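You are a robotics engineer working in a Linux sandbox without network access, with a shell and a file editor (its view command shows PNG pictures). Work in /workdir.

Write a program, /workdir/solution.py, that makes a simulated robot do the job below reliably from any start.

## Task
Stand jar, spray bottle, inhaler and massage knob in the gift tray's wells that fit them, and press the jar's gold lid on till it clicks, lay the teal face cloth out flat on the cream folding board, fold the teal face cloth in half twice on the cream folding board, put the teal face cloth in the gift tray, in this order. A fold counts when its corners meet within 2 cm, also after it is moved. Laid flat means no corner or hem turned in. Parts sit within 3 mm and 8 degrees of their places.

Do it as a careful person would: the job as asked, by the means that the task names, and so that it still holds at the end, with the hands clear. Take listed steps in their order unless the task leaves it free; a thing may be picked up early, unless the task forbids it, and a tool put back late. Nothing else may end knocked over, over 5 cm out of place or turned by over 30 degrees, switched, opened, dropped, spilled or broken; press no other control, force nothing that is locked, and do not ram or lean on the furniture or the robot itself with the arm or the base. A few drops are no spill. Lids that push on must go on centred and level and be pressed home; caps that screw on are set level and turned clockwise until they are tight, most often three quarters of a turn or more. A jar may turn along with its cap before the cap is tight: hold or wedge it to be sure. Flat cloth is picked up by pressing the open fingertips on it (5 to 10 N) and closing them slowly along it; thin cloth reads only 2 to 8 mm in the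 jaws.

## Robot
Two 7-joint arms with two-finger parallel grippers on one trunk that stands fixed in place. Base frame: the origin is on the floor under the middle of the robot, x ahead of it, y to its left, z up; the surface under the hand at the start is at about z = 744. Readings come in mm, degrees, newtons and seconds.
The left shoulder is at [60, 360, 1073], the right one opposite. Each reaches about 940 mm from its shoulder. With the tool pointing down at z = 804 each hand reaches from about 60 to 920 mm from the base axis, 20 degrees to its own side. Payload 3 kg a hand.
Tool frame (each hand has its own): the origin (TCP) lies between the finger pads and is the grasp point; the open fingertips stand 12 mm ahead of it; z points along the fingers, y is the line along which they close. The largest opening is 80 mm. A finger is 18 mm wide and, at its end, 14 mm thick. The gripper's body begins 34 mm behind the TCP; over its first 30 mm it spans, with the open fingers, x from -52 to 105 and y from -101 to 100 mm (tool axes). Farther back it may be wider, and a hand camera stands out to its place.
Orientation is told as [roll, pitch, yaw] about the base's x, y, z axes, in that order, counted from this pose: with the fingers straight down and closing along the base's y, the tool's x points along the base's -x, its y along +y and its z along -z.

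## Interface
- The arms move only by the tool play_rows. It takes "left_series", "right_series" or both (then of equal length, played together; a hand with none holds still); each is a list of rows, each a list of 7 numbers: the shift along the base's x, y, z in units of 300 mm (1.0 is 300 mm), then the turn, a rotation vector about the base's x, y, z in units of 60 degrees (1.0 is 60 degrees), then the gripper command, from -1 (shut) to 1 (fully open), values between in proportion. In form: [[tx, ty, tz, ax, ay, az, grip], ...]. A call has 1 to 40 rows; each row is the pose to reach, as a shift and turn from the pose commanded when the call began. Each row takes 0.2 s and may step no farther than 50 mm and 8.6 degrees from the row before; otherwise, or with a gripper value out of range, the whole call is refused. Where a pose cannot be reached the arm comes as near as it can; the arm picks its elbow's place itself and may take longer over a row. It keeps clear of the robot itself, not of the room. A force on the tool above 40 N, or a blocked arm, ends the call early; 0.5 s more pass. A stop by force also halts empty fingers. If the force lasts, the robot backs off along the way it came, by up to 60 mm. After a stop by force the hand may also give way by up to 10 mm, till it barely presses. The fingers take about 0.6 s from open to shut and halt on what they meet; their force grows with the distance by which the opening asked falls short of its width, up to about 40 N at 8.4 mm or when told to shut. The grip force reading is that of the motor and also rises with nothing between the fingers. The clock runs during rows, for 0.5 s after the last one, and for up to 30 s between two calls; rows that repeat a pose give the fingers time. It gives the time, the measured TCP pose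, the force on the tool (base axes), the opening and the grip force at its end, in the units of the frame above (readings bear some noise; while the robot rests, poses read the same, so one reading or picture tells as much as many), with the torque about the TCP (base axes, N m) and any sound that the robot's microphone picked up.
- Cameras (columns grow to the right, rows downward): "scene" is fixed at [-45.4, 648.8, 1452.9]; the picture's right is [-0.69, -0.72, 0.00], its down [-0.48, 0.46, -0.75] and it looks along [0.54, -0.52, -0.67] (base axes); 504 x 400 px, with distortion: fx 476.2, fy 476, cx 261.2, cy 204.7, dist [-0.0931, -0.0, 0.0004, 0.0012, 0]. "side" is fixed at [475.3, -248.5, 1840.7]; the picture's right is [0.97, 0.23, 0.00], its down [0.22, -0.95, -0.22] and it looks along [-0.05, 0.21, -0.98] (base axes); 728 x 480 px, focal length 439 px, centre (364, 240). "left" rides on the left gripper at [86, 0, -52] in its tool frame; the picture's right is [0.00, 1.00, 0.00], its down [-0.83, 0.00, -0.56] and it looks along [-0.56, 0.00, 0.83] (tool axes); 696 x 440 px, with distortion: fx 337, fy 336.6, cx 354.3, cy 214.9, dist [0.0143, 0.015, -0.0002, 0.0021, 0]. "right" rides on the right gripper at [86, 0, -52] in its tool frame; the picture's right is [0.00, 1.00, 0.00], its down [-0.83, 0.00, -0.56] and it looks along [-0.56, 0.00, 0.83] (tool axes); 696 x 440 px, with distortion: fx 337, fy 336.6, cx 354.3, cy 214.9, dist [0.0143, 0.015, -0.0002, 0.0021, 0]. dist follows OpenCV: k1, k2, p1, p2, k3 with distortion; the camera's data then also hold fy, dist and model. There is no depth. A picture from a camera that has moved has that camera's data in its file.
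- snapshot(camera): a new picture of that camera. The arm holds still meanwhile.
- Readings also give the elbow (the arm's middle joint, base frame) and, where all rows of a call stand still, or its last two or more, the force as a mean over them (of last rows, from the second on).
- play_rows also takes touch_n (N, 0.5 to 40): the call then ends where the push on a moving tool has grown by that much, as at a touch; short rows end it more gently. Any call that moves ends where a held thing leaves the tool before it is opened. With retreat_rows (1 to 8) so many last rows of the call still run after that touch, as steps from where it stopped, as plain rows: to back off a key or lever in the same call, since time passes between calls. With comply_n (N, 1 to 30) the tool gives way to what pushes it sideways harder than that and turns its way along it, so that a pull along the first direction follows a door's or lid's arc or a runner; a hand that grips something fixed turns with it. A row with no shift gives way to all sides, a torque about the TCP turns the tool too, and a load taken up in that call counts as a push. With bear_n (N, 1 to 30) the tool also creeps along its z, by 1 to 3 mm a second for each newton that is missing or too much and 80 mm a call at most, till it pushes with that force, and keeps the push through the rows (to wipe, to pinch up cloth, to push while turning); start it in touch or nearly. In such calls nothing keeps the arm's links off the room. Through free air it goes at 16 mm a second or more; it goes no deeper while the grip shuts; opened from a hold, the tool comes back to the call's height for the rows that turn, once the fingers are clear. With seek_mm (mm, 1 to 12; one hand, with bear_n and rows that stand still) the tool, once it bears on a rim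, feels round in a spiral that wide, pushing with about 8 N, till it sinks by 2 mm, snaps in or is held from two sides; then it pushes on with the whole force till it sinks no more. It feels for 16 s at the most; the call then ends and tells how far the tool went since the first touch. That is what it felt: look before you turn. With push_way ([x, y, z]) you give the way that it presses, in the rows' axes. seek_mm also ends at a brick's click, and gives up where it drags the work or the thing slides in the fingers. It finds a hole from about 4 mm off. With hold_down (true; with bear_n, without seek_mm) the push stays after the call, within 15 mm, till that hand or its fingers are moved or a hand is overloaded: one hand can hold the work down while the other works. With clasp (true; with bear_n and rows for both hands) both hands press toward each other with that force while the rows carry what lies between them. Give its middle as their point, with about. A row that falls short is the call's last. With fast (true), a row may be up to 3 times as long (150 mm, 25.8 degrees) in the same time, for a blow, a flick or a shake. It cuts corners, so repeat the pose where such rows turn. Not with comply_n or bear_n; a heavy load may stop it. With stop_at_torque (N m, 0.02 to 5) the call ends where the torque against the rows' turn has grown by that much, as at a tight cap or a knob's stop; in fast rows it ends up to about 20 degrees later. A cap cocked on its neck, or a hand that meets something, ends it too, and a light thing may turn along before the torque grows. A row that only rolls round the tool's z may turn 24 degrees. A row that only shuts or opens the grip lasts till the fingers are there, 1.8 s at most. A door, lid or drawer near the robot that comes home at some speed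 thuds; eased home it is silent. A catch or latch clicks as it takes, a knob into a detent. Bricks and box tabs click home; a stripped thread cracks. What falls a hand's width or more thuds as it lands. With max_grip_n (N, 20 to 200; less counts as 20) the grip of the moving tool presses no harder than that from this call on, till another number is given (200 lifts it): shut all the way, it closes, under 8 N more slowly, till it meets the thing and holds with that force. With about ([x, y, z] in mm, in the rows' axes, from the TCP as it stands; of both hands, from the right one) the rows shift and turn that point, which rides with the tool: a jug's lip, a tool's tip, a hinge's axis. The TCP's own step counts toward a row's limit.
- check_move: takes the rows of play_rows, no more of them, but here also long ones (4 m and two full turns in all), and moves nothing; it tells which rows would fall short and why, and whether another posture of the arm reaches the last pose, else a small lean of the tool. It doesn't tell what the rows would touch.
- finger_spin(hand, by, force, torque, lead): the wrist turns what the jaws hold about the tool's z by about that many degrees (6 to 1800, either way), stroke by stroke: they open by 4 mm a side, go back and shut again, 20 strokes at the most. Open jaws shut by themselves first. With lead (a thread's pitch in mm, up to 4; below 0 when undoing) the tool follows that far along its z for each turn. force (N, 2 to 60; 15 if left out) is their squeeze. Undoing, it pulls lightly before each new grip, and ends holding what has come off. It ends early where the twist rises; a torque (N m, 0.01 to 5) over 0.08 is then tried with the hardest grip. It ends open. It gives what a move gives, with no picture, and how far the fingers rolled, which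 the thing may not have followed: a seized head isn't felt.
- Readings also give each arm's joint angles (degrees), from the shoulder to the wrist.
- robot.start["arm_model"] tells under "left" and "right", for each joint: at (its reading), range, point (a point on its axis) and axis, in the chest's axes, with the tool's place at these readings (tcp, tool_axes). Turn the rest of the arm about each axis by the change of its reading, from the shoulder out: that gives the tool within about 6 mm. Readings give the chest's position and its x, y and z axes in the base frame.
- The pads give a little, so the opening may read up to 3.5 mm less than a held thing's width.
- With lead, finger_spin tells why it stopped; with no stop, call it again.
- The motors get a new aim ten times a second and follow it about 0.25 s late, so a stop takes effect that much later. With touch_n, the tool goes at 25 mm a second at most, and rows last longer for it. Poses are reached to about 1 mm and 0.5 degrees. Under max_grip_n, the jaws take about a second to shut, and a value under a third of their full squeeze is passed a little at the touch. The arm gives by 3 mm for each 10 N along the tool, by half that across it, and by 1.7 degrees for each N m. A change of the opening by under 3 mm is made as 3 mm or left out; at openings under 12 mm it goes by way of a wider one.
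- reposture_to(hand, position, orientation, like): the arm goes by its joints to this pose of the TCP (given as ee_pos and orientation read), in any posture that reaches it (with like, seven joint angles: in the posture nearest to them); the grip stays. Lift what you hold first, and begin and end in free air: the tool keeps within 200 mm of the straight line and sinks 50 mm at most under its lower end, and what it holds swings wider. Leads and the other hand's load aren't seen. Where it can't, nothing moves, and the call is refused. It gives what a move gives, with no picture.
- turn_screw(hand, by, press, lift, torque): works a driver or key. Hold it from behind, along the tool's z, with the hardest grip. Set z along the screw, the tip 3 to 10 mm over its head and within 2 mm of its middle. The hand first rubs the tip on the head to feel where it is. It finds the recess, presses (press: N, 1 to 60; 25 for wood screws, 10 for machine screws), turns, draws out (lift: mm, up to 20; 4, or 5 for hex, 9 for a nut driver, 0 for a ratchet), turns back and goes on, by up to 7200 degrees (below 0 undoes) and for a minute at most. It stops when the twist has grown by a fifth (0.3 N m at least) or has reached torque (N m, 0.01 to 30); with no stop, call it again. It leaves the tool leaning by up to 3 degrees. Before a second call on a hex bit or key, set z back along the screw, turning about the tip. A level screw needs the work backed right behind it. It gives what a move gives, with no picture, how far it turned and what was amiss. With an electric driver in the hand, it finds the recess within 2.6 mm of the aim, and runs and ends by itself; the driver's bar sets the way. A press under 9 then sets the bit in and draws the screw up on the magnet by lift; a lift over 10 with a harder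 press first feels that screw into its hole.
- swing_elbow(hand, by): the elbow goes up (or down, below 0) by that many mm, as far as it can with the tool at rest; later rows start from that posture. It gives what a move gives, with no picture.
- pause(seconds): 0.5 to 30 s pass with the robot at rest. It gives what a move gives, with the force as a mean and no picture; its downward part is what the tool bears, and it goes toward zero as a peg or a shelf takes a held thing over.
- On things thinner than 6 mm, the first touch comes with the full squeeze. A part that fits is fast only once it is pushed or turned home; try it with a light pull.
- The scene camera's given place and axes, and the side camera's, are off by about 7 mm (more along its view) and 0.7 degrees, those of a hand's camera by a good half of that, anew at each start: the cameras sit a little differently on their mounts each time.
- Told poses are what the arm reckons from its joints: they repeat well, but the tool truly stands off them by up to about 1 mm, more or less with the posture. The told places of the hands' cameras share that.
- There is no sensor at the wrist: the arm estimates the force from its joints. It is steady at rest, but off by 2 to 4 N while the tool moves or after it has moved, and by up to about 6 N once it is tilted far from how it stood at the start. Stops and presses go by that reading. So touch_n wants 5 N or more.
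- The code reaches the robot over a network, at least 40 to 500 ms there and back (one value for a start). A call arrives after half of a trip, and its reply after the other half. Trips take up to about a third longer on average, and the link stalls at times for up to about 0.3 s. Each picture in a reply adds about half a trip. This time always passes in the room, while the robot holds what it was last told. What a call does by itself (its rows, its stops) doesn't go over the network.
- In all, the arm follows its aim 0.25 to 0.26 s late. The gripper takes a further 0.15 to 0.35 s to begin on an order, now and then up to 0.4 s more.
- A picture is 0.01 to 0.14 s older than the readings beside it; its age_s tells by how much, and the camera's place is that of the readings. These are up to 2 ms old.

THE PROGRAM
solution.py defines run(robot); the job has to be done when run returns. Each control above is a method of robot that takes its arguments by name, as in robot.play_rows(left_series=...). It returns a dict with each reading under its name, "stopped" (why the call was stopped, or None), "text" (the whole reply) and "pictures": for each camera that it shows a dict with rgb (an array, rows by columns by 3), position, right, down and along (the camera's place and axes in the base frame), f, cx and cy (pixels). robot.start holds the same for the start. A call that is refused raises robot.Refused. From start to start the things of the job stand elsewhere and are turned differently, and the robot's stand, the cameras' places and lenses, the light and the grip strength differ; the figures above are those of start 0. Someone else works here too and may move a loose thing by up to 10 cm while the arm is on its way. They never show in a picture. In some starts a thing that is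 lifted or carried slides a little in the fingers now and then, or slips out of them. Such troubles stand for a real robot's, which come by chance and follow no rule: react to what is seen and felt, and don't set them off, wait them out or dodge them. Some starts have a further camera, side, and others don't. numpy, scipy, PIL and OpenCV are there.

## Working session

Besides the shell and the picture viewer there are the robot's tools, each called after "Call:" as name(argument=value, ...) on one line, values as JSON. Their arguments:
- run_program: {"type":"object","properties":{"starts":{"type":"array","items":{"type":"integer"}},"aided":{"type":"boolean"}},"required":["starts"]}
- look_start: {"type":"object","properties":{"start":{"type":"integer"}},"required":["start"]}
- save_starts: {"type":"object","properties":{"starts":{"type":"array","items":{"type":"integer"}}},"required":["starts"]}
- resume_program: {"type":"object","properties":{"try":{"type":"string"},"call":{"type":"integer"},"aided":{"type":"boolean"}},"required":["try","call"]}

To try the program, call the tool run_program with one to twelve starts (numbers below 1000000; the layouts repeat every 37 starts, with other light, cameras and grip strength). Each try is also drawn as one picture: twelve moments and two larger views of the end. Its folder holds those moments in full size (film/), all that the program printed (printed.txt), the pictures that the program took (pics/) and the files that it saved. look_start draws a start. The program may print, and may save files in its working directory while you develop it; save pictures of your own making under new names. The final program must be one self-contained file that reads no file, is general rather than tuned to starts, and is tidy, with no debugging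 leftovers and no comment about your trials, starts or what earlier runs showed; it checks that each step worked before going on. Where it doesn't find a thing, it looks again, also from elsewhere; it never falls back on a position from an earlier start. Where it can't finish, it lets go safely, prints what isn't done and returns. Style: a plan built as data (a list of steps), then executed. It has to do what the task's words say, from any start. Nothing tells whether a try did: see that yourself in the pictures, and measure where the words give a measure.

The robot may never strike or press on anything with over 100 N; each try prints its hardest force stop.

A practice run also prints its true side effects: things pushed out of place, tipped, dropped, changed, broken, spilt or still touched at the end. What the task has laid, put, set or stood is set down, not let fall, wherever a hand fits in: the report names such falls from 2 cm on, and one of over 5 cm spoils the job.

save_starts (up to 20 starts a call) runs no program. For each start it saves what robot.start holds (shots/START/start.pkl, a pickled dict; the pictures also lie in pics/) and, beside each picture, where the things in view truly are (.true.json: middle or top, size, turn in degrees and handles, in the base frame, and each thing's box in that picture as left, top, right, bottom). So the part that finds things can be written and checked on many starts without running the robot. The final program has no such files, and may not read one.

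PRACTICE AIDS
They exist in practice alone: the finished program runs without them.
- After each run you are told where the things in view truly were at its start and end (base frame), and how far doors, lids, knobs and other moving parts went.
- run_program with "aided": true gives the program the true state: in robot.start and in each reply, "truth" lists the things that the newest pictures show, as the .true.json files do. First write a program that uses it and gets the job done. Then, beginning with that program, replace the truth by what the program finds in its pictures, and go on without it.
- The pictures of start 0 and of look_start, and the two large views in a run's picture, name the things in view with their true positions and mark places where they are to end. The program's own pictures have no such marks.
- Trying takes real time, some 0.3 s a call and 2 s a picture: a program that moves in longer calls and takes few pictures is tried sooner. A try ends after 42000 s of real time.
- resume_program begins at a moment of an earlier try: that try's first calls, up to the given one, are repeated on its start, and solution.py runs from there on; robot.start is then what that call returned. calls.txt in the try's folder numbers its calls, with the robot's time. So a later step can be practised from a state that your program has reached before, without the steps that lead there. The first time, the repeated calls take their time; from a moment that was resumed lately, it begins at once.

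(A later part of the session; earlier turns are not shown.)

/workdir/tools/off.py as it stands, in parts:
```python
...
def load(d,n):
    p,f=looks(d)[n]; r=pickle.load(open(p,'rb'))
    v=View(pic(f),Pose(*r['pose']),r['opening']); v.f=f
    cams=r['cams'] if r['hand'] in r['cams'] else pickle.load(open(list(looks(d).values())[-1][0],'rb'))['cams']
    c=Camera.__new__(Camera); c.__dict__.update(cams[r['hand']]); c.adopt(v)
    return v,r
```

```bash
cd /workdir; cat src/65_rigid.py; cat src/10_head.py
```

```text
# ---------------------------------------------------------------- packing the round things

TRIES = 12
LID_SEAT = 30.0         # the shut lid's rim above the jar's foot

Load = namedtuple("Load", "hand thing held pattern")        # `held` is the thing's stance in the tool frame


class Packer(Worker):
    """Brings the round things to their places, by way of the board where one hand cannot do it alone."""

    def pack(self, thing):
        for _ in range(TRIES):
            moved, spot, grasp = self.next_transfer(thing)
            if not self.take(moved, grasp):
                continue
            straight = self.arms.width(grasp.hand) < moved.grip_width + 1.5
            if spot is None and straight and (self.put_lid_on() if thing is LID else self.put_in_well()):
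                return True
            if self.load:
                self.set_down(spot)
        raise Trouble(f"the {thing.name} did not get to its place")

    def next_transfer(self, thing):
        """What to move next for this thing's sake: (which thing, spot on the board or None for its place, grasp)."""
        room = self.room
        here, goal, without = room.stances[thing], self.place_of(thing), (JAR,) if thing is LID else ()
        options = [(cost, None, take) for cost, take, _ in room.transfers(thing, here, goal, without)[:1]
                   if room.stands_level(thing, here)]
        staged = any(dist(here.p, spot) < 15 for spot in room.free_spots(thing))
        if not (options and (staged or options[0][0] < 70)):
            for spot in room.free_spots(thing):
                there = room.transfers(thing, here, spot) if dist(here.p, spot) > 15 or not stands(here) else []
                onward = there and room.transfers(thing, upright(spot), goal, without)
                if onward:
                    options.append((there[0][0] + onward[0][0] + 40, spot, there[0][1]))
                    if there[0][2].cost + onward[0][1].cost < 60:
                        break
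        _, spot, take = min(options, key=first, default=(0, None, None))
        if take and take.cost < 100:
            return thing, spot, take
        neighbours = [t for t in room.stances if t is not thing and t not in self.placed and dist(room.stances[t].p, here.p) < 170]
        for other in sorted(neighbours, key=lambda t: dist(room.stances[t].p, here.p)):
            eased = min((g.cost for hand in HANDS for g in room.grasps(hand, thing, here, (other,)).values()), default=math.inf)
            if take is None or eased < take.cost - 50:
                for aside in reversed(room.free_spots(other)):
                    for _, taking, putting in room.transfers(other, room.stances[other], aside)[:1]:
                        if dist(aside, here.p) > 170 and putting.cost < 60:
                            return other, aside, taking
        if take is None:
            raise Trouble(f"no hand finds room to move the {thing.name}")
        return thing, spot, take

    def take(self, thing, grasp):
        """Grip the thing. Returns whether it is in the hand."""
        arms, room, hand, opening = self.arms, self.room, grasp.hand, thing.grip_width + GRIP_SLACK
        expected = room.stances[thing]
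        rise = (thing.height - thing.grip_height if stands(expected) else thing.radius) + FINGERTIP + 5
        stop = self.travel(hand, shifted(grasp_pose(thing, expected, grasp.lean, grasp.yaw), (rise + 25) * UP), opening)
        view = arms.look(hand)
        self.note_things(view)
        if not self.note_thing(view, thing):
            room.failures.append((expected.p, grasp))
            self.search_thing(thing)
            return False
        stance = room.stances[thing]
        if dist(stance.p, expected.p) > 8:
            return False
        pose = grasp_pose(thing, stance, grasp.lean, grasp.yaw)
        if not (stop or arms.go(hand, shifted(pose, rise * UP)) or arms.go(hand, pose, touch_n=9)):
            arms.grip(hand, 0.0)
            if -5 < arms.width(hand) - thing.grip_width < 7:
                view = arms.look(hand)
                stance = fit_outline(view, thing, stance, SLIDING if stands(stance) else SWIVELLING, (4.0, 2.0))[0]
                self.load = Load(hand, thing, relative(view.hand, stance), Pattern(view, thing, stance))
                del room.stances[thing]
                return True
            arms.grip(hand, opening)
        room.failures.append((stance.p, grasp))
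        arms.go(hand, shifted(arms.pose(hand), (rise + 25) * UP))
        return False

    def load_stance(self):
        return absolute(self.arms.pose(self.load.hand), self.load.held)

    def carry(self, base, height, without=()):
        """Bring the load upright to that height over `base` and look at it. Returns the picture, or None."""
        hand, thing, held, _ = self.load
        put = self.room.putting(hand, thing, held, base, without)
        if put.cost == math.inf:
            return None
        stop = self.travel(hand, holding_pose(held, put.yaw, base + height * UP), 0.0, load=thing.hull(held), step=32.0)
        view = self.look_at_load()
        return None if stop else view

    def look_at_load(self):
        """A picture, by which a load that has slid is measured anew; None if it is lost."""
        hand, thing, held, pattern = self.load
        if self.arms.dropped(hand):
            self.let_go()
            self.search_thing(thing)
            return None
        view = self.arms.look(hand)
        drop = pattern.drop(view, self.load_stance())
        log('inhand', thing.name, drop) #DBG
        if abs(drop) > 1.5:
            self.load = self.load._replace(held=shifted(held, -drop * held.R[:, 2]))
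        thing.shadow(view, self.load_stance(), view.hidden)
        return view

    def let_go(self):
        """Open the jaws a little and rise clear of the load."""
        arms, hand, thing = self.arms, self.load.hand, self.load.thing
        self.room.stances[thing], self.load = self.load_stance(), None
        arms.grip(hand, thing.grip_width + 12)
        arms.go(hand, shifted(arms.pose(hand), (thing.height - thing.grip_height + FINGERTIP + 30) * UP))

    def lower(self, base, beyond):
        """Bring the load's foot to just over `base`, and on down till it touches."""
        arms, hand, held = self.arms, self.load.hand, self.load.held
        yaw = angles_of(arms.pose(hand).R)[0]
        heights = [h for h in (20, 5) if h < self.load_stance().p[2] - base[2] or h == 5]
        if arms.go(hand, *(holding_pose(held, yaw, base + h * UP) for h in heights)) is None:
            arms.go(hand, holding_pose(held, yaw, base - beyond * UP), touch_n=6)

    def feel_in(self, mouth, depth):
        """Lower the load over or into a mouth, trying places round it while it meets the rim. Returns whether it went."""
        arms, hand = self.arms, self.load.hand
        for offset in at_height([(0, 0), *2.5 * ring(6)[[0, 3, 1, 4, 2, 5]]], 0):
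            self.lower(mouth + offset, depth + 4)
            log('depth', self.load_stance().p - mouth + depth * UP) #DBG
            if arms.dropped(hand):
                return True
            if self.load_stance().p[2] > mouth[2] - 3.5:
                self.look_at_load()
            if self.load_stance().p[2] < mouth[2] - 3.5:
                return True
            arms.go(hand, shifted(arms.pose(hand), 7 * UP))
        arms.go(hand, shifted(arms.pose(hand), 30 * UP))
        return False

    def set_down(self, spot=None):
        """Stand the load on the board: on that spot, else on the first that will do."""
        thing = self.load.thing
        for base in ([] if spot is None else [spot]) + self.room.free_spots(thing):
            if self.carry(base, 25):
                self.lower(base, 10)
                self.let_go()
                self.room.stances[thing] = upright(base)
            if self.load is None:
                return
        raise Trouble(f"the {thing.name} could not be set down")

    def find_tray_again(self):
        """Look from higher up for a tray that is no longer where it was."""
        hand, thing, held, _ = self.load
        self.follow(hand, self.room.viewpoint(hand, at_height(self.room.tray.middle, RIM_Z), 330) or PARK[hand], 0.0,
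                    load=thing.hull(held), step=32.0)
        view = self.look_at_load()
        return view is not None and self.note_tray(view)

    def over_place(self, height, aim, without=()):
        """Carry the load over its place, which `aim` measures in a picture. Returns that place, or None."""
        thing = self.load.thing
        for _ in range(3):
            expected = self.place_of(thing)
            view = self.carry(expected, height, without)
            if view is None:
                return None
            place = aim(view)
            if place is not None and dist(place, expected) < 8:
                return place
            if place is None and not self.find_tray_again():
                return None
        return None

    def put_in_well(self):
        hand, thing = self.load.hand, self.load.thing
        well = self.over_place(70, lambda view: self.place_of(thing) if self.note_tray(view, thing.name) else None)
        if well is None or not self.feel_in(at_height(well, INSERT_Z), INSERT_Z - well[2]):
            return False
        self.let_go()
        return self.accept(hand, thing)

    def put_lid_on(self):
        arms, hand = self.arms, self.load.hand

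        def on_jar(view):
            jar, share = fit_outline(view, JAR, self.room.stances[JAR], SLIDING, lowest=INSERT_Z + 2)
            log('jar', jar.p - self.room.stances[JAR].p, share) #DBG
            return jar.p + LID_SEAT * UP if share > 0.6 else None

        seat = self.over_place(60, on_jar, (JAR,))
        arms.sounds.clear()
        if seat is None or not self.feel_in(seat + (JAR.height - LID_SEAT) * UP, JAR.height - LID_SEAT + 2):
            return False
        if not arms.dropped(hand):
            arms.press(hand, 12, 6)
        log('lid', self.load_stance().p - seat) #DBG
        R, lean = arms.pose(hand).R, lean_for(self.load.held)
        self.let_go()
        pad = np.array([9 * np.clip(lean / 5, -1, 1), 0, FINGERTIP])
        on_top = Pose(seat + LID.height * UP - R @ pad, R)
        if "snap" not in arms.sounds:
            arms.go(hand, shifted(on_top, 25 * UP), shifted(on_top, 7 * UP), opening=0.0)
            arms.go(hand, shifted(on_top, -3 * UP), touch_n=8)
            arms.press(hand, 30, 8)
            if "snap" not in arms.sounds:
                arms.go(hand, shifted(arms.pose(hand), -9 * UP), step=1.5, ease=False)
            arms.go(hand, shifted(on_top, 50 * UP))
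        if "snap" not in arms.sounds:
            print("No click was heard from the lid.")
        return self.accept(hand, LID)

    def sits_home(self, view, thing):
        place, fingers = self.place_of(thing), view.hidden.copy()
        for other, stance in self.room.stances.items():
            if other is not thing and 5 < dist(place[:2], view.place[:2]) - dist(stance.p[:2], view.place[:2]):
                other.shadow(view, stance, view.hidden)
        stance, share = fit_outline(view, thing, upright(place), SLIDING, lowest=INSERT_Z + 2)
        tinted = tint_match(view, thing, stance) if place[2] + thing.tinted[1] > RIM_Z else 1.0
        view.hidden = fingers
        log('home', thing.name, stance.p - place, round(share, 2), round(tinted, 2)) #DBG
        return share > 0.55 and tinted > 0.4 and dist(stance.p, place) < 4.5

    def accept(self, hand, thing):
        """Check in two pictures, aslant and from above, that the thing is at its place; if not, find out where it is."""
        votes = [self.sits_home(self.arms.look(hand), thing)]
        self.placed.add(thing)
        self.room.stances[thing] = upright(self.place_of(thing))
        for height, yaw in ((250, 0), (220, -SIDE[hand] * 60)):
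            view = self.view_of(self.place_of(thing), height, [hand], yaw)
            votes.append(self.sits_home(view, thing) or self.note_tray(view) and self.sits_home(view, thing))
            if sum(votes) == 2:
                return True
        self.placed.discard(thing)
        self.search_thing(thing)
        return False
"""Pack a gift tray: four things into their wells, the lid onto the jar, and a face cloth
that is spread on the folding board, folded twice and laid into the tray's compartment.

Lengths are in mm, angles in degrees, all in the robot's base frame.
"""
import functools
import itertools
import math
from collections import namedtuple

import cv2
import numpy as np
from scipy import ndimage
from scipy.optimize import least_squares
from scipy.spatial import cKDTree
from scipy.spatial.transform import Rotation

HANDS = ("left", "right")
OTHER = {"left": "right", "right": "left"}
SIDE = {"left": 1, "right": -1}
UP = np.array([0.0, 0.0, 1.0])

# Measures of the workplace, from the board's middle.
TABLE_Z = 740.0
BOARD_Z = 744.0
BOARD_HALF = 183.0
EDGE_BLOOM = 1.7                            # the bright board looks this much wider
TABLE_LOW, TABLE_HIGH = np.array([-220.0, -475.0]), np.array([220.0, 505.0])
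WALL_X = 228.0
KEEP_OUT = (((-170, 605), (230, 1100), 1010), ((-450, 530), (-210, 1100), 830),
            ((15, -1000), (230, -495), 1010), ((-230, -1000), (15, -530), 830))

# Measures of the tray, in its own frame: x along the row of wells, y toward that row.
TRAY_HALF = np.array([103.0, 134.0])
TRAY_WALL = 4.0
TRAY_FLOOR_Z, INSERT_Z, RIM_Z = 744.0, 760.2, 770.0
INSERT_FROM = 65.0
COMPARTMENT, COMPARTMENT_HALF = np.array([0.0, -33.0]), np.array([98.0, 97.0])
WELLS = {"jar": (-69.8, 98.2, 22.5), "spray bottle": (-16.9, 98.2, 15.8),
         "inhaler": (28.1, 98.2, 9.2), "massage knob": (72.1, 98.2, 12.7)}

# Measures of the robot; those of a hand are in its tool frame.
SHOULDER = {"left": np.array([60.0, 360.0, 1073.0]), "right": np.array([60.0, -360.0, 1073.0])}
UPPER_ARM, FOREARM, WRIST_OFFSET, WRIST_BACK = 326.6, 392.8, 88.0, 207.0
CAMERA_SPOT = np.array([86.0, 0.0, -52.0])
CAMERA_TILT = 34.0
PAD_SPOT = np.array([0.3, 44.8, 1.4])       # the middle of what the camera sees of an open finger's pad
FINGERTIP = 12.0

Pose = namedtuple("Pose", "p R")            # a place and axes (columns)


class Trouble(Exception):
    """A step cannot be completed."""


# ---------------------------------------------------------------- geometry

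def first(option):
    return option[0]


def unit(v):
    v = np.asarray(v, float)
    return v / max(np.linalg.norm(v), 1e-9)


def dist(a, b):
    return float(np.linalg.norm(np.subtract(a, b)))


def at_height(xy, z):
    xy = np.asarray(xy, float)[..., :2]
    return np.concatenate([xy, np.full(xy.shape[:-1] + (1,), float(z))], -1)


def heading(v):
    return math.degrees(math.atan2(v[1], v[0]))


def direction(angle):
    return np.array([math.cos(math.radians(angle)), math.sin(math.radians(angle))])


def across(v):
    return np.array([-v[1], v[0]])


def spin(angle):
    return np.column_stack([direction(angle), direction(angle + 90)])


def wrap(angle, period=360.0):
    return (angle + period / 2) % period - period / 2


def ring(n):
    a = np.arange(n) * 2 * math.pi / n
    return np.column_stack([np.cos(a), np.sin(a)])


def disc(radius):
    return cv2.getStructuringElement(cv2.MORPH_ELLIPSE, (2 * int(radius) + 1,) * 2)


def turn(axis, angle):
    return Rotation.from_rotvec(unit(axis) * math.radians(angle)).as_matrix()


def tool(yaw=0.0, pitch=0.0, roll=0.0):
    """The tool's axes for an orientation; a negative pitch points the fingers ahead."""
    return Rotation.from_euler("xyz", [roll, pitch, yaw], degrees=True).as_matrix() * [-1, 1, -1]


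def angles_of(R):
    """Yaw, pitch and roll of the tool's axes."""
    return Rotation.from_matrix(R * [-1, 1, -1]).as_euler("xyz", degrees=True)[::-1]


def shifted(pose, by):
    return Pose(pose.p + by, pose.R)


def between(a, b, share):
    return Pose(a.p + (b.p - a.p) * share, tool(*(angles_of(a.R) * (1 - share) + angles_of(b.R) * share)))


def turn_between(a, b):
    return math.degrees(Rotation.from_matrix(b.R @ a.R.T).magnitude())


def relative(frame, pose):
    return Pose((pose.p - frame.p) @ frame.R, frame.R.T @ pose.R)


def absolute(frame, pose):
    return Pose(frame.p + frame.R @ pose.p, frame.R @ pose.R)


def upright(p):
    return Pose(np.asarray(p, float), np.eye(3))
```

```bash
cd /workdir; grep -n "" runs/014_start28/log.txt | sed -n '1,400p' | awk 'length>0' | cut -c1-230 | awk '/pack.*knob/{f=1} f{print; n++} n>40{exit}'; echo; tail -5 runs/014_start28/calls.txt
```

```text
186:> pack massage knob
187:> next_transfer massage knob
188:< next_transfer (massage knob, [492.5  25.6 744. ], G(0,left,0,-10))
189:> take massage knob G(0,left,0,-10)
190:#102 [166.8 +13s] 13  R [329.3, -479.6, 1099.4] [0.1, -0.2, -0.3] w80.2 g0.1 F[0.0, 0.3, -0.1] 
191:#103 [168.3 +5s] 8  L [417.9, 299.1, 997.0] [-0.7, -20.2, 9.1] w52.8 g0.1 F[-0.4, 0.8, -1.5] 
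192:#104 [169.2 +3s] 8  L [427.1, 299.7, 994.7] [-0.8, -19.7, 8.2] w52.8 g0.1 F[0.4, -0.1, -1.2] 
193:#105 look left ([[562.0, 432.0, 743.0], [500.0, 326.0, 743.0], [450.0, 259.0, 745.0], [444.0, 460.0, 773.0]], 0.34, 796.0)
194:#106 [170.6 +3s] 3  L [426.9, 300.1, 996.8] [-0.8, -19.8, 8.2] w52.8 g0.1 F[0.3, 0.0, 0.0] 
195:< take False
196:> next_transfer massage knob
197:< next_transfer (massage knob, [492.5  25.6 744. ], G(1,left,0,20))
198:> take massage knob G(1,left,0,20)
199:#107 [172.4 +5s] 8  L [431.6, 300.4, 995.3] [-0.8, -19.7, 8.2] w52.8 g0.0 F[-0.3, 1.0, -0.3] 
200:#108 [173.4 +3s] 8  L [436.1, 300.6, 993.9] [-0.8, -19.7, 8.7] w52.8 g0.1 F[0.4, 0.5, -1.9] 
201:#109 look left ([[562.0, 432.0, 743.0], [500.0, 326.0, 743.0], [450.0, 259.0, 745.0], [444.0, 460.0, 773.0]], 0.34, 796.0)
202:#110 [174.7 +3s] 3  L [435.7, 300.7, 998.7] [-1.1, -20.4, 8.7] w52.8 g0.1 F[-0.2, 0.4, -2.6] 
203:< take False
204:> next_transfer massage knob
205:< next_transfer (massage knob, [492.5  25.6 744. ], G(2,left,0,-40))
206:> take massage knob G(2,left,0,-40)
207:#111 [176.7 +5s] 10  L [441.0, 301.0, 997.1] [-1.3, -19.9, 7.3] w52.8 g0.0 F[-0.8, -0.2, -2.2] 
208:#112 [177.6 +3s] 10  L [444.5, 302.2, 995.7] [-1.3, -19.9, 5.9] w52.8 g0.0 F[-1.2, 1.3, 0.4] 
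209:#113 look left ([[562.0, 432.0, 743.0], [500.0, 326.0, 743.0], [450.0, 259.0, 745.0], [444.0, 460.0, 773.0]], 0.34, 796.0)
210:#114 [178.9 +3s] 3  L [444.7, 302.0, 999.4] [-1.5, -20.4, 6.1] w52.8 g0.0 F[-0.6, 1.4, -1.9] 
211:< take False
212:> next_transfer massage knob
213:< next_transfer (massage knob, [492.5  25.6 744. ], G(3,left,0,-70))
214:> take massage knob G(3,left,0,-70)
215:#115 [181.0 +6s] 13  L [451.2, 302.5, 997.8] [-1.7, -19.9, 2.8] w52.8 g0.0 F[-1.5, 0.6, -0.6] 
216:#116 [182.2 +3s] 13  L [457.5, 302.8, 995.5] [-1.6, -19.9, -0.4] w52.8 g0.2 F[-1.1, 2.2, -1.2] 
217:#117 look left ([[562.0, 432.0, 743.0], [500.0, 326.0, 743.0], [450.0, 259.0, 745.0], [444.0, 460.0, 773.0]], 0.34, 796.0)
218:#118 [183.5 +3s] 3  L [457.8, 302.9, 997.9] [-1.6, -19.9, -0.4] w52.8 g0.1 F[0.6, 1.1, -3.3] 
219:< take False
220:> next_transfer massage knob
221:< next_transfer (massage knob, [492.5  25.6 744. ], G(5,left,0,90))
222:> take massage knob G(5,left,0,90)
223:#119 [185.4 +5s] 15  L [462.8, 303.2, 995.6] [-1.6, -19.9, 2.7] w52.8 g0.0 F[-1.0, 0.1, -0.1] 
224:#120 [186.4 +3s] 15  L [465.0, 304.2, 995.0] [-1.7, -19.9, 4.5] w52.8 g0.1 F[-1.3, 0.3, -1.5] 
225:#121 look left ([[562.0, 432.0, 743.0], [500.0, 326.0, 743.0], [450.0, 259.0, 745.0], [444.0, 460.0, 773.0]], 0.34, 796.0)
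226:#122 [187.7 +3s] 3  L [464.1, 303.8, 999.1] [-2.0, -20.6, 4.5] w52.8 g0.0 F[-1.5, -0.4, -1.4] 

326 408.4 s play_rows
327 408.7 s snapshot
328 410.0 s play_rows
329 411.2 s play_rows
330 414.7 s play_rows
```

```bash
cd /workdir; sed -n '165,192p' runs/014_start28/log.txt | cut -c1-230; ls runs/014_start28/ | grep -v '^v' ; head -c 1500 runs/014_start28/printed.txt; python3 - <<'E'
import pickle
s=pickle.load(open('/workdir/shots/0/start.pkl','rb'))
print(s.keys()); print(s['arm_model']['left']); print(s['text'][:1500])
E
ls runs/014_start28/pics | head -5; ls runs/014_start28/pics | tail -5
```

```text
> note_tray View inhaler
< note_tray True
> feel_in [ 691.2 -311.8  760.2] 16.20
#92 [150.9 +7s] 3  R [691.5, -311.8, 816.8] [0.3, -0.1, -60.0] w14.8 g21.8 F[-0.8, 0.0, 0.3] 
#93 [153.0 +10s] 2 {'touch_n': 6} R [691.0, -312.6, 795.2] [0.3, 0.0, -59.9] w14.8 g22.4 F[-0.3, -1.2, 1.0] stopped in row 2 (right hand): the force on the tool changed by as much as was asked; the commanded pose now lies on the r
depth [-0.   0.1  0. ]
< feel_in True
#94 [154.3 +6s] 1  R [691.0, -312.6, 795.1] [-0.3, 0.0, -59.9] w28.9 g0.1 F[-0.6, -0.6, 0.0] 
#95 [155.6 +4s] 3  R [691.3, -312.3, 851.2] [-0.2, 0.0, -59.9] w28.9 g0.1 F[-1.2, -1.3, -0.6] 
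> accept right inhaler
#96 look right ([[562.0, 432.0, 743.0], [500.0, 326.0, 743.0], [450.0, 259.0, 745.0], [444.0, 460.0, 773.0]], 0.34, 796.0)
home inhaler [-0.7  0.3  0. ] 0.99 1.0
#97 [157.0 +3s] 10  L [408.4, 297.8, 997.5] [-0.3, -20.3, 10.0] w80.2 g0.1 F[0.4, 1.2, -2.0] 
#98 [157.9 +3s] 10  L [408.9, 297.8, 998.8] [-0.5, -20.7, 10.1] w80.2 g0.1 F[0.6, -0.1, -1.0] 
#99 [159.0 +4s] 1  R [691.1, -312.5, 862.9] [-0.2, 0.0, -59.9] w28.9 g0.0 F[0.2, -0.6, -1.8] 
#100 [162.1 +9s] 12  R [697.6, -312.1, 925.6] [0.2, 12.0, 0.1] w80.2 g0.1 F[-0.6, 0.6, -1.2] 
#101 look right ([[562.0, 432.0, 743.0], [500.0, 326.0, 743.0], [450.0, 259.0, 745.0], [444.0, 460.0, 773.0]], 0.34, 796.0)
home inhaler [-1.3  0.6  0. ] 1.0 1.0
< accept True
< put_in_well True
< pack True
> pack massage knob
> next_transfer massage knob
< next_transfer (massage knob, [492.5  25.6 744. ], G(0,left,0,-10))
> take massage knob G(0,left,0,-10)
#102 [166.8 +13s] 13  R [329.3, -479.6, 1099.4] [0.1, -0.2, -0.3] w80.2 g0.1 F[0.0, 0.3, -0.1] 
#103 [168.3 +5s] 8  L [417.9, 299.1, 997.0] [-0.7, -20.2, 9.1] w52.8 g0.1 F[-0.4, 0.8, -1.5] 
#104 [169.2 +3s] 8  L [427.1, 299.7, 994.7] [-0.8, -19.7, 8.2] w52.8 g0.1 F[0.4, -0.1, -1.2] 
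calls.txt
film
film.png
log.txt
pics
printed.txt
solution.py
TROUBLE the massage knob did not get to its place
TROUBLE the gold lid was not found
Stopped: the face cloth was not found. Not done: lay the face cloth out flat on the board; fold the face cloth in half; fold it in half again; put it in the gift tray
dict_keys(['stopped', 'text', 'clock', 'left_ee_pos', 'left_orientation', 'left_ft_force', 'left_ft_torque', 'left_width', 'left_gripper_force', 'left_joint angles', 'left_elbow', 'right_ee_pos', 'right_orientation', 'right_ft_force', 'right_ft_torque', 'right_width', 'right_gripper_force', 'right_joint angles', 'right_elbow', 'chest position', 'chest axes', 'pictures', 'arm_model'])
{'at': [0.69, -30.6, -2.17, 150.82, -1.32, 59.98, -0.51], 'range': [[-164.0, 164.0], [-99.0, 99.0], [-164.0, 164.0], [6.0, 174.0], [-164.0, 164.0], [-33.0, 179.0], [-209.0, 119.0]], 'point': [[60.0, 360.0, 0.0], [60.0, 360.0, 0.0], [-100.8, 361.9, 272.0], [-29.8, 364.2, 314.0], [343.4, 369.5, 191.9], [343.4, 369.5, 191.9], [431.0, 370.4, 84.5]], 'axis': [[0.0, 0.0, -1.0], [0.0121, 0.9999, 0.0], [0.509, -0.0062, -0.8608], [-0.0205, 0.9996, -0.0193], [-0.8639, -0.008, 0.5035], [-0.0089, 1.0, 0.0006], [0.0037, -0.0006, 1.0]], 'slides': [False, False, False, False, False, False, False], 'tcp': [430.6, 370.4, -15.5], 'tool_axes': [[-1.0, -0.0001, 0.0037], [-0.0001, 1.0, 0.0006], [-0.0037, 0.0006, -1.0]]}
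clock: 0.0
left_ee_pos: [430.5, 370.5, 1057.7]
left_orientation: [0.0, 0.2, 0.0]
left_ft_force: [0.0, 0.0, 0.0]
left_ft_torque: [0.0, 0.0, 0.0]
left_width: 80.0
left_gripper_force: 0.0
left_joint angles: [0.7, -30.6, -2.2, 150.8, -1.3, 60.0, -0.5]
left_elbow: [-29.9, 364.1, 1386.7]
right_ee_pos: [482.7, -47.7, 1011.6]
right_orientation: [0.1, 0.0, -0.1]
right_ft_force: [0.0, 0.0, 0.0]
right_ft_torque: [0.0, 0.0, 0.0]
right_width: 80.0
right_gripper_force: 0.1
right_joint angles: [32.2, 0.2, 4.3, 127.7, 0.0, 52.1, 36.5]
right_elbow: [127.0, -310.0, 1389.0]
chest position: [0.1, -0.1, 1072.8]
chest axes: [[1.0, 0.0, 0.0], [0.0, 1.0, 0.0], [0.0, 0.0, 1.0]]
000_left.json
000_left.png
000_right.json
000_right.png
000_scene.json
359_right.png
363_right.json
363_right.png
367_right.json
367_right.png
```

```bash
cd /workdir; grep -n " L \[" runs/014_start28/log.txt | cut -c1-200 | sed -n '1,48p'; grep -n -B12 -A3 "^#17[89]\|^#18[0-9]" runs/014_start0/log.txt | grep "^[0-9]*.#" | cut -c1-220 | head -40
```

```text
2:#1 [1.8 +4s] 5  L [480.2, 399.9, 1129.4] [-0.1, 11.9, -0.3] w80.2 g0.0 F[-0.2, -0.3, -2.0] R [479.9, -99.6, 1130.0] [-0.2, 12.0, 0.0] w80.2 g0.1 F[-1.3, -0.9, -1.9] 
5:#4 [5.0 +8s] 8  L [329.3, 560.0, 1100.3] [0.0, 0.0, 0.1] w80.2 g0.0 F[0.1, 0.9, 0.0] 
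11:#10 [19.6 +11s] 18  L [647.6, 26.9, 993.9] [0.3, 22.0, 0.0] w80.2 g0.0 F[-1.8, 1.8, -1.5] 
13:#12 [22.9 +10s] 11  L [636.8, -3.0, 933.4] [-0.4, 22.1, -55.3] w80.2 g0.2 F[-1.3, 1.9, -0.4] 
17:#14 [27.6 +11s] 12  L [577.4, 365.8, 1060.0] [0.0, 21.8, 0.1] w80.2 g0.1 F[-0.5, 0.2, 1.2] 
24:#16 [32.0 +13s] 13  L [758.7, 291.6, 823.0] [0.0, -31.7, -29.5] w52.8 g0.2 F[0.2, 1.5, 1.5] 
26:#18 [33.7 +4s] 2  L [756.9, 290.5, 797.5] [0.0, -32.3, -30.1] w52.8 g0.1 F[-0.7, 0.9, -1.3] 
27:#19 [34.9 +4s] 1 {'touch_n': 9} L [757.2, 290.4, 786.2] [-0.1, -31.6, -30.0] w52.8 g0.0 F[-1.1, 2.5, -2.3] 
28:#20 [36.6 +7s] 1  L [757.2, 290.6, 786.1] [-0.2, -31.6, -29.9] w37.2 g22.3 F[-0.4, 2.3, -2.9] 
33:#22 [41.8 +22s] 20  L [680.4, -215.5, 859.5] [0.3, -32.0, -70.1] w37.2 g21.6 F[-0.9, 1.6, -1.8] 
40:#24 [43.5 +7s] 3  L [680.6, -213.9, 811.3] [0.2, -31.6, -70.5] w37.2 g21.9 F[1.2, 1.5, -2.3] 
41:#25 [44.9 +6s] 2 {'touch_n': 6} L [681.2, -214.7, 805.9] [-0.3, -31.6, -70.2] w37.2 g22.2 F[0.5, 2.2, -2.2] stopped in row 1 (left hand): the force on the tool changed by as much as was asked; the 
45:#27 [46.2 +5s] 1  L [680.7, -214.1, 812.5] [-0.4, -31.6, -70.2] w37.2 g21.9 F[0.0, 1.1, -1.6] 
46:#28 [47.1 +3s] 1  L [683.8, -214.4, 811.5] [0.2, -31.6, -70.1] w37.2 g21.8 F[-0.3, 0.4, -0.8] 
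47:#29 [49.0 +9s] 2 {'touch_n': 6} L [683.0, -214.3, 790.2] [0.2, -31.5, -70.5] w37.2 g22.3 F[-0.4, 1.2, -0.8] stopped in row 2 (left hand): the force on the tool changed by as much as was asked; the 
50:#30 [50.4 +5s] 1  L [683.0, -214.3, 790.1] [0.2, -31.5, -70.5] w49.4 g0.1 F[-0.7, 1.0, -1.0] 
51:#31 [51.5 +3s] 2  L [682.7, -214.2, 826.8] [0.2, -31.5, -70.4] w49.4 g0.1 F[1.3, 2.1, -2.7] 
55:#33 [53.0 +4s] 1  L [683.0, -214.4, 844.5] [0.2, -31.5, -70.4] w49.4 g0.0 F[-0.1, 0.3, -1.8] 
56:#34 [56.1 +11s] 12  L [599.3, -215.4, 954.6] [-0.2, -8.1, 0.2] w80.2 g0.1 F[-1.1, -0.5, -0.8] 
66:#36 [60.4 +12s] 14  L [829.2, 210.9, 862.9] [0.3, -39.6, -0.2] w35.7 g0.0 F[-1.8, 2.6, -3.0] 
68:#38 [62.0 +3s] 2  L [825.6, 210.3, 838.1] [0.0, -40.2, 0.1] w35.7 g0.0 F[-0.3, 0.9, -1.0] 
69:#39 [64.5 +4s] 3 {'touch_n': 9} L [826.1, 209.9, 794.7] [0.0, -40.2, 0.0] w35.7 g0.1 F[-0.5, -0.3, -2.4] 
70:#40 [65.8 +4s] 1  L [825.9, 209.6, 795.4] [0.0, -40.2, 0.0] w19.4 g22.3 F[-0.5, 0.4, -0.5] 
75:#42 [70.2 +21s] 16  L [489.8, 24.3, 823.8] [-0.1, -40.1, 20.0] w19.0 g22.3 F[-0.5, 1.4, -1.5] 
79:#44 [71.5 +3s] 1  L [489.3, 23.7, 806.5] [-0.1, -40.1, 20.0] w19.0 g22.0 F[-0.1, 0.2, -4.0] 
80:#45 [72.8 +5s] 1 {'touch_n': 6} L [489.5, 24.4, 803.0] [-0.1, -40.1, 19.9] w19.0 g22.2 F[-0.6, 1.0, -2.7] stopped in row 1 (left hand): the force on the tool changed by as much as was asked; the co
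81:#46 [74.2 +3s] 1  L [489.6, 24.1, 802.8] [-0.1, -40.1, 20.0] w31.9 g0.1 F[-0.8, 0.7, -2.9] 
82:#47 [75.5 +2s] 3  L [489.6, 24.2, 870.7] [-0.1, -40.0, 20.0] w31.9 g0.0 F[0.0, 2.3, -0.7] 
87:#48 [76.6 +3s] 1  L [489.6, 24.3, 882.8] [-0.1, -40.1, 19.9] w31.9 g0.0 F[-0.8, 0.5, -1.4] 
88:#49 [80.7 +11s] 16  L [330.0, 560.0, 1099.9] [-0.1, 0.0, 0.1] w80.2 g0.1 F[0.4, 0.8, -0.5] 
126:#67 [113.3 +13s] 17  L [823.3, 280.8, 851.0] [-0.3, -39.9, 0.4] w33.1 g0.0 F[0.7, 0.8, -1.9] 
128:#69 [114.8 +4s] 2  L [824.2, 281.9, 824.9] [0.1, -40.4, 0.1] w33.1 g0.0 F[0.4, 2.8, -2.0] 
129:#70 [116.8 +7s] 2 {'touch_n': 9} L [824.5, 281.1, 793.9] [0.0, -39.9, -0.3] w33.1 g0.0 F[-0.2, 2.2, -0.3] 
130:#71 [118.1 +5s] 1  L [824.5, 281.1, 794.1] [0.0, -39.9, -0.3] w15.2 g22.6 F[-0.3, 2.2, -0.2] 
135:#73 [122.7 +24s] 17  L [492.2, 26.1, 823.3] [0.1, -39.9, 19.8] w15.2 g21.8 F[0.2, 1.0, -3.6] 
139:#75 [124.0 +5s] 1  L [492.1, 25.6, 803.0] [0.0, -39.9, 19.7] w15.2 g22.0 F[-0.9, 1.5, -0.2] 
140:#76 [125.3 +6s] 1 {'touch_n': 6} L [492.7, 25.5, 797.8] [0.0, -39.9, 19.7] w15.2 g22.0 F[-0.3, 3.1, -1.8] stopped in row 1 (left hand): the force on the tool changed by as much as was asked; the c
141:#77 [126.5 +4s] 1  L [492.8, 25.6, 797.8] [0.0, -39.9, 19.7] w29.3 g0.1 F[-0.3, 3.0, -1.7] 
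142:#78 [127.8 +4s] 3  L [491.9, 25.2, 854.7] [0.0, -39.9, 19.7] w29.3 g0.0 F[-0.6, 0.1, -0.5] 
147:#79 [128.9 +3s] 1  L [493.3, 25.5, 867.4] [0.0, -40.0, 19.8] w29.3 g0.0 F[0.2, 1.2, -2.8] 
148:#80 [132.2 +10s] 16  L [408.3, 298.0, 991.6] [0.1, -19.7, 9.9] w80.2 g0.0 F[0.1, 1.4, 0.1] 
149:#81 [133.1 +3s] 10  L [408.4, 298.0, 993.1] [0.1, -19.7, 9.9] w80.2 g0.1 F[-0.6, 2.1, -0.3] 
159:#88 [143.6 +6s] 10  L [408.8, 298.0, 994.6] [-0.2, -20.3, 10.0] w80.2 g0.2 F[0.2, 1.1, -1.0] 
160:#89 [144.6 +5s] 10  L [408.5, 298.0, 996.0] [-0.3, -20.3, 10.0] w80.2 g0.0 F[0.6, 0.4, -1.2] 
177:#97 [157.0 +3s] 10  L [408.4, 297.8, 997.5] [-0.3, -20.3, 10.0] w80.2 g0.1 F[0.4, 1.2, -2.0] 
178:#98 [157.9 +3s] 10  L [408.9, 297.8, 998.8] [-0.5, -20.7, 10.1] w80.2 g0.1 F[0.6, -0.1, -1.0] 
191:#103 [168.3 +5s] 8  L [417.9, 299.1, 997.0] [-0.7, -20.2, 9.1] w52.8 g0.1 F[-0.4, 0.8, -1.5] 
192:#104 [169.2 +3s] 8  L [427.1, 299.7, 994.7] [-0.8, -19.7, 8.2] w52.8 g0.1 F[0.4, -0.1, -1.2] 
314-#170 look left ([[649.0, 193.0, 750.0], [638.0, -105.0, 754.0], [618.0, -99.0, 771.0], [628.0, 190.0, 764.0]], 0.47, 777.0)
315-#171 look right ([[649.0, 193.0, 750.0], [638.0, -105.0, 754.0], [618.0, -99.0, 771.0], [628.0, 190.0, 764.0]], 0.47, 778.0)
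317-#172 [313.0 +11s] 1  L [629.7, 177.2, 772.2] [-0.4, 0.2, -92.5] w40.5 g0.0 F[0.6, 1.3, 0.0] R [619.4, -86.0, 771.4] [0.1, 0.0, 88.8] w40.5 g0.1 F[0.2, 1.2, -0.4] 
318-#173 [314.6 +13s] 5  L [630.0, 177.1, 861.4] [-0.4, 0.2, -92.5] w40.5 g0.1 F[-1.1, -0.6, 0.3] R [619.4, -85.9, 862.2] [0.1, 0.0, 88.8] w40.5 g0.1 F[-0.3, 1.8, -1.0] 
322-#174 [315.4 +2s] 1  R [619.3, -86.5, 875.2] [0.2, 0.0, 88.7] w40.5 g0.1 F[0.8, 1.9, -1.4] 
323-#175 [318.9 +10s] 15  R [329.5, -478.5, 1101.1] [0.4, 0.0, 0.2] w80.0 g0.1 F[-0.3, 2.0, -0.4] 
324-#176 [320.1 +3s] 3  L [629.8, 177.6, 909.6] [-0.4, 0.2, -92.5] w40.5 g0.1 F[0.3, -0.3, -1.1] 
325-#177 [323.7 +10s] 15  L [605.7, 45.0, 1113.6] [0.1, 21.9, 0.3] w80.0 g0.0 F[0.8, 0.4, 3.1] 
326:#178 look left ([[650.0, 193.0, 748.0], [639.0, -106.0, 748.0], [655.0, -101.0, 747.0], [660.0, 189.0, 763.0]], 0.51, 763.0)
336:#179 [330.2 +18s] 10  L [586.7, 183.5, 850.1] [-3.9, 0.3, -1.6] w40.1 g0.0 F[0.5, -0.8, 0.7] 
337:#180 look left ([[650.0, 193.0, 748.0], [639.0, -106.0, 748.0], [655.0, -101.0, 747.0], [660.0, 189.0, 763.0]], 0.51, 763.0)
339:#181 [331.4 +4s] 3  L [586.9, 178.1, 781.8] [-4.1, -0.4, -1.2] w40.1 g0.2 F[1.3, 2.6, -0.7] 
340:#182 [333.1 +15s] 2 {'touch_n': 5} L [586.9, 177.9, 762.7] [-4.3, -0.4, -1.7] w40.1 g0.3 F[0.6, 0.7, 1.3] stopped in row 2 (left hand): the force on the tool changed by as much as was asked; the commanded pose now li
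341:#183 [340.9 +74s] 6 {'bear_n': 6} L [587.2, 177.9, 762.7] [-4.1, 0.0, -1.4] w8.0 g11.4 F[-0.8, 1.4, 6.1] 
343:#184 [344.2 +38s] 15  L [580.2, -68.2, 790.3] [0.0, -0.1, -1.6] w8.0 g11.7 F[1.1, 1.4, 0.6] 
344:#185 [345.4 +13s] 8  L [580.6, -68.6, 827.3] [-0.4, 0.0, -1.1] w8.0 g11.7 F[-0.6, -0.1, -0.9] 
345:#186 look left ([[628.0, -43.0, 807.0], [641.0, -90.0, 747.0], [656.0, -86.0, 747.0], [650.0, -55.0, 827.0]], 0.21, 835.0)
347:#187 [346.9 +15s] 1  L [580.6, -68.6, 827.2] [0.0, -0.4, -1.1] w39.9 g0.2 F[-0.1, 0.0, 0.2] 
348:#188 [348.4 +5s] 5  L [581.0, -68.1, 917.8] [0.0, -0.4, -1.1] w39.9 g0.1 F[1.1, 0.9, 0.7] 
352:#189 [349.4 +3s] 5  L [581.2, -67.3, 948.4] [0.0, -0.4, -1.1] w39.9 g0.0 F[1.4, -0.5, -2.1] 
353-#190 [350.9 +4s] 8  L [583.6, -64.9, 969.9] [-0.3, 0.6, -0.7] w80.0 g0.1 F[0.6, -0.8, -1.8] 
354-#191 [351.8 +2s] 7  L [584.2, -64.0, 989.7] [-0.3, 0.6, -0.7] w80.0 g0.0 F[-0.9, 0.3, 0.1] 
355-#192 look left ([[641.0, -131.0, 754.0], [641.0, -90.0, 747.0], [658.0, -86.0, 747.0], [647.0, -143.0, 747.0]], 0.3, 774.0)
```

```bash
cd /workdir; cat > solution.py <<'E'
import numpy as np
def show(tag, r):
    print(tag, {k: v for k, v in r.items() if k not in ('pictures', 'arm_model', 'text') and not k.startswith(('right', 'chest'))})
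def run(robot):
    s = robot.start
    show('start', s)
    p = np.array(s['left_ee_pos'])
    r = robot.check_move(left_series=[[*((np.array([330, 560, 1100]) - p) / 300).tolist(), 0, 0, 0, 1]])
    print('check', r['text'])
    r = robot.play_rows(left_series=[[*((np.array([330, 560, 1100]) - p) / 300 * k / 40).tolist(), 0, 0, 0, 1] for k in (1, 2, 3, 4)])
    show('play', r)
    try:
        r = robot.reposture_to(hand='left', position=[330, 560, 1100], orientation=[0, 0, 0], like=[-36, -40, 0, 155, 0, 65, -36])
        show('reposture', r)
    except robot.Refused as e:
        print('refused', e)
E
```

```text
(no output)
```

Call:
resume_program(try="014_start28", call=80, aided=true)

```text
start 28: the program ran to its end; ended at 139 s after 3 calls; force stops 0; side effects: none; picture: runs/015_start28/film.png
truly, at the start (base frame, mm): brown gift tray middle [589.0, -294.0, 755.0], turned -85.0 degrees; green balm jar middle [757.0, 291.0, 759.0], turned -122.0 degrees; sealed spray bottle middle [829.0, 210.0, 779.0], turned 165.0 degrees; white inhaler stick middle [824.0, 282.0, 773.0], turned 121.0 degrees; wooden massage knob middle [603.0, 308.0, 769.0], turned -111.0 degrees; gold lid middle [680.0, 294.0, 748.0], turned -100.0 degrees; teal face cloth middle [460.0, 391.0, 758.0], its own corners [[562.0, 432.0, 743.0], [500.0, 326.0, 743.0], [450.0, 259.0, 745.0], [444.0, 460.0, 773.0]], 34% lying open; cream folding board top [622.0, 25.0, 744.0], turned -90.0 degrees; gift tray top [557.0, -297.0, 744.0], turned -85.0 degrees
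truly, at the end (base frame, mm): brown gift tray middle [591.0, -293.0, 755.0], turned -85.0 degrees; green balm jar middle [683.0, -214.0, 763.0], turned -164.0 degrees; sealed spray bottle middle [688.0, -267.0, 783.0], turned 94.0 degrees; white inhaler stick middle [492.0, 25.0, 777.0], turned 141.0 degrees; wooden massage knob middle [603.0, 308.0, 769.0], turned -111.0 degrees; gold lid middle [680.0, 294.0, 748.0], turned -100.0 degrees; teal face cloth middle [460.0, 391.0, 758.0], its own corners [[562.0, 432.0, 743.0], [500.0, 326.0, 743.0], [450.0, 259.0, 745.0], [444.0, 460.0, 773.0]], 34% lying open; cream folding board top [622.0, 25.0, 744.0], turned -90.0 degrees; gift tray top [558.0, -295.0, 744.0], turned -85.0 degrees; blue spray box middle [475.0, -535.0, 781.0], turned 0.0 degrees; open bottle of rub middle [215.0, 636.0, 771.0], turned -43.0 degrees; purple roll-on box middle [479.0, -603.0, 781.0], turned 0.0 degrees; small blue tray middle [275.0, 665.0, 747.0], turned -90.0 degrees; yellow balm box middle [475.0, -671.0, 781.0], turned 0.0 degrees; red inhaler box middle [479.0, -739.0, 781.0], turned 0.0 degrees
left_ft_force': [-0.3, 0.4, -0.1], 'left_ft_torque': [-0.08, -0.08, 0.09], 'left_width': 80.2, 'left_gripper_force': 0.0, 'left_joint angles': [-36.1, -39.9, -0.3, 151.0, -0.4, 69.1, -36.1], 'left_elbow': [-53.0, 277.9, 1368.2], 'truth': [{'name': 'brown gift tray', 'centre': [591.0, -293.0, 755.0], 'size': [206.0, 268.0, 30.0], 'yaw': -85.0, 'tilt': 0, 'foot_top_z': [740.0, 770.0]}, {'name': 'green balm jar', 'centre': [683.0, -214.0, 763.0], 'size': [44.0, 44.0, 38.0], 'yaw': -164.0, 'tilt': 0, 'foot_top_z': [744.0, 782.0]}, {'name': 'sealed spray bottle', 'centre': [688.0, -267.0, 783.0], 'size': [30.0, 30.0, 78.0], 'yaw': 94.0, 'tilt':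 0, 'foot_top_z': [744.0, 821.0]}, {'name': 'white inhaler stick', 'centre': [492.0, 25.0, 777.0], 'size': [17.0, 17.0, 66.0], 'yaw': 141.0, 'tilt': 0, 'foot_top_z': [744.0, 809.0]}, {'name': 'wooden massage knob', 'centre': [603.0, 308.0, 769.0], 'size': [37.0, 37.0, 58.0], 'yaw': -111.0, 'tilt': 0, 'foot_top_z': [740.0, 798.0]}, {'name': 'gold lid', 'centre': [680.0, 294.0, 748.0], 'size': [44.0, 44.0, 16.0], 'yaw': -100.0, 'tilt': 0, 'foot_top_z': [740.0, 756.0]}, {'name': 'teal face cloth', 'centre': [460.0, 391.0, 758.0], 'corners': [[368.0, 416.0, 739.0], [450.0, 259.0, 745.0], [562.0, 432.0, 743.0], [439.0, 517.0, 755.0]], 'top_z': 796.0, 'own_corners': [[562.0, 432.0, 743.0], [500.0, 326.0, 743.0], [450.0, 259.0, 745.0], [444.0, 460.0, 773.0]], 'lies_open': 0.34}, {'name': 'cream folding board', 'top': [622.0, 25.0, 744.0], 'size': [366.0, 366.0], 'yaw': -90.0}, {'name': 'gift tray', 'top': [558.0, -295.0, 744.0], 'size': [196.0, 194.0], 'yaw': -85.0}, {'name': 'blue spray box', 'centre': [475.0, -535.0, 781.0], 'size': [128.0, 35.0, 82.0], 'yaw': 0.0, 'tilt': 0, 'foot_top_z': [740.0, 822.0]}, {'name': 'open bottle of rub', 'centre': [215.0, 636.0, 771.0], 'size': [30.0, 30.0, 54.0], 'yaw': -43.0, 'tilt': 0, 'foot_top_z': [744.0, 798.0]}, {'name': 'purple roll-on box', 'centre': [479.0, -603.0, 781.0], 'size': [128.0, 35.0, 82.0], 'yaw': 0.0, 'tilt': 0, 'foot_top_z': [740.0, 822.0]}, {'name': 'small blue tray', 'centre': [275.0, 665.0, 747.0], 'size': [125.0, 190.0, 14.0], 'yaw': -90.0, 'tilt': 0, 'foot_top_z': [740.0, 754.0]}, {'name': 'yellow balm box', 'centre': [475.0, -671.0, 781.0], 'size': [128.0, 35.0, 82.0], 'yaw': 0.0, 'tilt': 0, 'foot_top_z': [740.0, 822.0]}, {'name': 'red inhaler box', 'centre': [479.0, -739.0, 781.0], 'size': [128.0, 35.0, 82.0], 'yaw':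 0.0, 'tilt': 0, 'foot_top_z': [740.0, 822.0]}]}
```

Call:
resume_program(try="014_start0", call=184, aided=true)

```text
start 0: the program ran to its end; ended at 352 s after 3 calls; force stops 0; side effects: none; picture: runs/016_start0/film.png
truly, at the start (base frame, mm): brown gift tray middle [522.0, -301.0, 755.0], turned 99.0 degrees; green balm jar middle [542.0, 438.0, 759.0], turned -14.0 degrees; sealed spray bottle middle [637.0, 462.0, 779.0], turned -94.0 degrees; white inhaler stick middle [687.0, 348.0, 773.0], turned -50.0 degrees; wooden massage knob middle [452.0, 235.0, 769.0], turned -108.0 degrees; gold lid middle [593.0, 276.0, 748.0], turned -10.0 degrees; teal face cloth middle [394.0, 374.0, 762.0], its own corners [[477.0, 422.0, 753.0], [417.0, 305.0, 743.0], [395.0, 250.0, 743.0], [434.0, 507.0, 743.0]], 28% lying open; cream folding board top [522.0, 25.0, 744.0], turned -90.0 degrees; gift tray top [554.0, -296.0, 744.0], turned 99.0 degrees; open bottle of rub middle [235.0, 636.0, 771.0], turned 51.0 degrees
truly, at the end (base frame, mm): brown gift tray middle [523.0, -303.0, 755.0], turned 99.0 degrees; green balm jar middle [437.0, -388.0, 763.0], turned -124.0 degrees; sealed spray bottle middle [428.0, -335.0, 783.0], turned -163.0 degrees; white inhaler stick middle [422.0, -290.0, 777.0], turned -110.0 degrees; wooden massage knob middle [415.0, -246.0, 773.0], turned -167.0 degrees; gold lid middle [437.0, -388.0, 782.0], turned -59.0 degrees; teal face cloth middle [577.0, -26.0, 760.0], its own corners [[637.0, -29.0, 773.0], [641.0, -90.0, 747.0], [657.0, -86.0, 747.0], [648.0, -47.0, 796.0]], 22% lying open; cream folding board top [522.0, 25.0, 744.0], turned -90.0 degrees; gift tray top [555.0, -297.0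, 744.0], turned 99.0 degrees; blue spray box middle [375.0, -535.0, 781.0], turned 0.0 degrees; purple roll-on box middle [379.0, -603.0, 781.0], turned 0.0 degrees; open bottle of rub middle [235.0, 636.0, 771.0], turned 51.0 degrees; yellow balm box middle [375.0, -671.0, 781.0], turned 0.0 degrees; open bottle of rub middle [175.0, 636.0, 771.0], turned 4.0 degrees; small blue tray middle [175.0, 665.0, 747.0], turned -90.0 degrees; open bottle of rub middle [115.0, 636.0, 771.0], turned -43.0 degrees
 -40.1, -0.2, 151.2, -0.1, 68.7, -36.4], 'left_elbow': [-53.1, 277.1, 1368.0], 'truth': [{'name': 'brown gift tray', 'centre': [523.0, -303.0, 755.0], 'size': [206.0, 268.0, 30.0], 'yaw': 99.0, 'tilt': 0, 'foot_top_z': [740.0, 770.0]}, {'name': 'green balm jar', 'centre': [437.0, -388.0, 763.0], 'size': [44.0, 44.0, 38.0], 'yaw': -124.0, 'tilt': 0, 'foot_top_z': [744.0, 782.0]}, {'name': 'sealed spray bottle', 'centre': [428.0, -335.0, 783.0], 'size': [30.0, 30.0, 78.0], 'yaw': -163.0, 'tilt': 0, 'foot_top_z': [744.0, 821.0]}, {'name': 'white inhaler stick', 'centre': [422.0, -290.0, 777.0], 'size': [17.0, 17.0, 66.0], 'yaw': -110.0, 'tilt': 0, 'foot_top_z': [744.0, 809.0]}, {'name': 'wooden massage knob', 'centre': [415.0, -246.0, 773.0], 'size': [37.0, 37.0, 58.0], 'yaw': -167.0, 'tilt': 0, 'foot_top_z': [744.0, 802.0]}, {'name': 'gold lid', 'centre': [437.0, -388.0, 782.0], 'size': [44.0, 44.0, 16.0], 'yaw': -59.0, 'tilt': 0, 'foot_top_z': [774.0, 790.0]}, {'name': 'teal face cloth', 'centre': [577.0, -26.0, 760.0], 'corners': [[504.0, 35.0, 766.0], [505.0, -86.0, 747.0], [657.0, -86.0, 747.0], [653.0, 30.0, 755.0]], 'top_z': 796.0, 'own_corners': [[637.0, -29.0, 773.0], [641.0, -90.0, 747.0], [657.0, -86.0, 747.0], [648.0, -47.0, 796.0]], 'lies_open': 0.22}, {'name':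 'cream folding board', 'top': [522.0, 25.0, 744.0], 'size': [366.0, 366.0], 'yaw': -90.0}, {'name': 'gift tray', 'top': [555.0, -297.0, 744.0], 'size': [196.0, 194.0], 'yaw': 99.0}, {'name': 'blue spray box', 'centre': [375.0, -535.0, 781.0], 'size': [128.0, 35.0, 82.0], 'yaw': 0.0, 'tilt': 0, 'foot_top_z': [740.0, 822.0]}, {'name': 'purple roll-on box', 'centre': [379.0, -603.0, 781.0], 'size': [128.0, 35.0, 82.0], 'yaw': 0.0, 'tilt': 0, 'foot_top_z': [740.0, 822.0]}, {'name': 'open bottle of rub', 'centre': [235.0, 636.0, 771.0], 'size': [30.0, 30.0, 54.0], 'yaw': 51.0, 'tilt': 0, 'foot_top_z': [744.0, 798.0]}, {'name': 'yellow balm box', 'centre': [375.0, -671.0, 781.0], 'size': [128.0, 35.0, 82.0], 'yaw': 0.0, 'tilt': 0, 'foot_top_z': [740.0, 822.0]}, {'name': 'open bottle of rub', 'centre': [175.0, 636.0, 771.0], 'size': [30.0, 30.0, 54.0], 'yaw': 4.0, 'tilt': 0, 'foot_top_z': [744.0, 798.0]}, {'name': 'small blue tray', 'centre': [175.0, 665.0, 747.0], 'size': [125.0, 190.0, 14.0], 'yaw': -90.0, 'tilt': 0, 'foot_top_z': [740.0, 754.0]}, {'name': 'open bottle of rub', 'centre': [115.0, 636.0, 771.0], 'size': [30.0, 30.0, 54.0], 'yaw': -43.0, 'tilt': 0, 'foot_top_z': [744.0, 798.0]}]}
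```

```bash
cd /workdir; ls -lat runs | head -5
```

```text
total 176
drwxr-xr-x  3 agent agent 4096 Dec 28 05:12 016_start0
drwxr-xr-x 44 agent agent 4096 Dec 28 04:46 .
drwxr-xr-x  3 agent agent 4096 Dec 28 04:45 015_start28
drwxr-xr-x  4 agent agent 4096 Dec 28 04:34 014_start17
```

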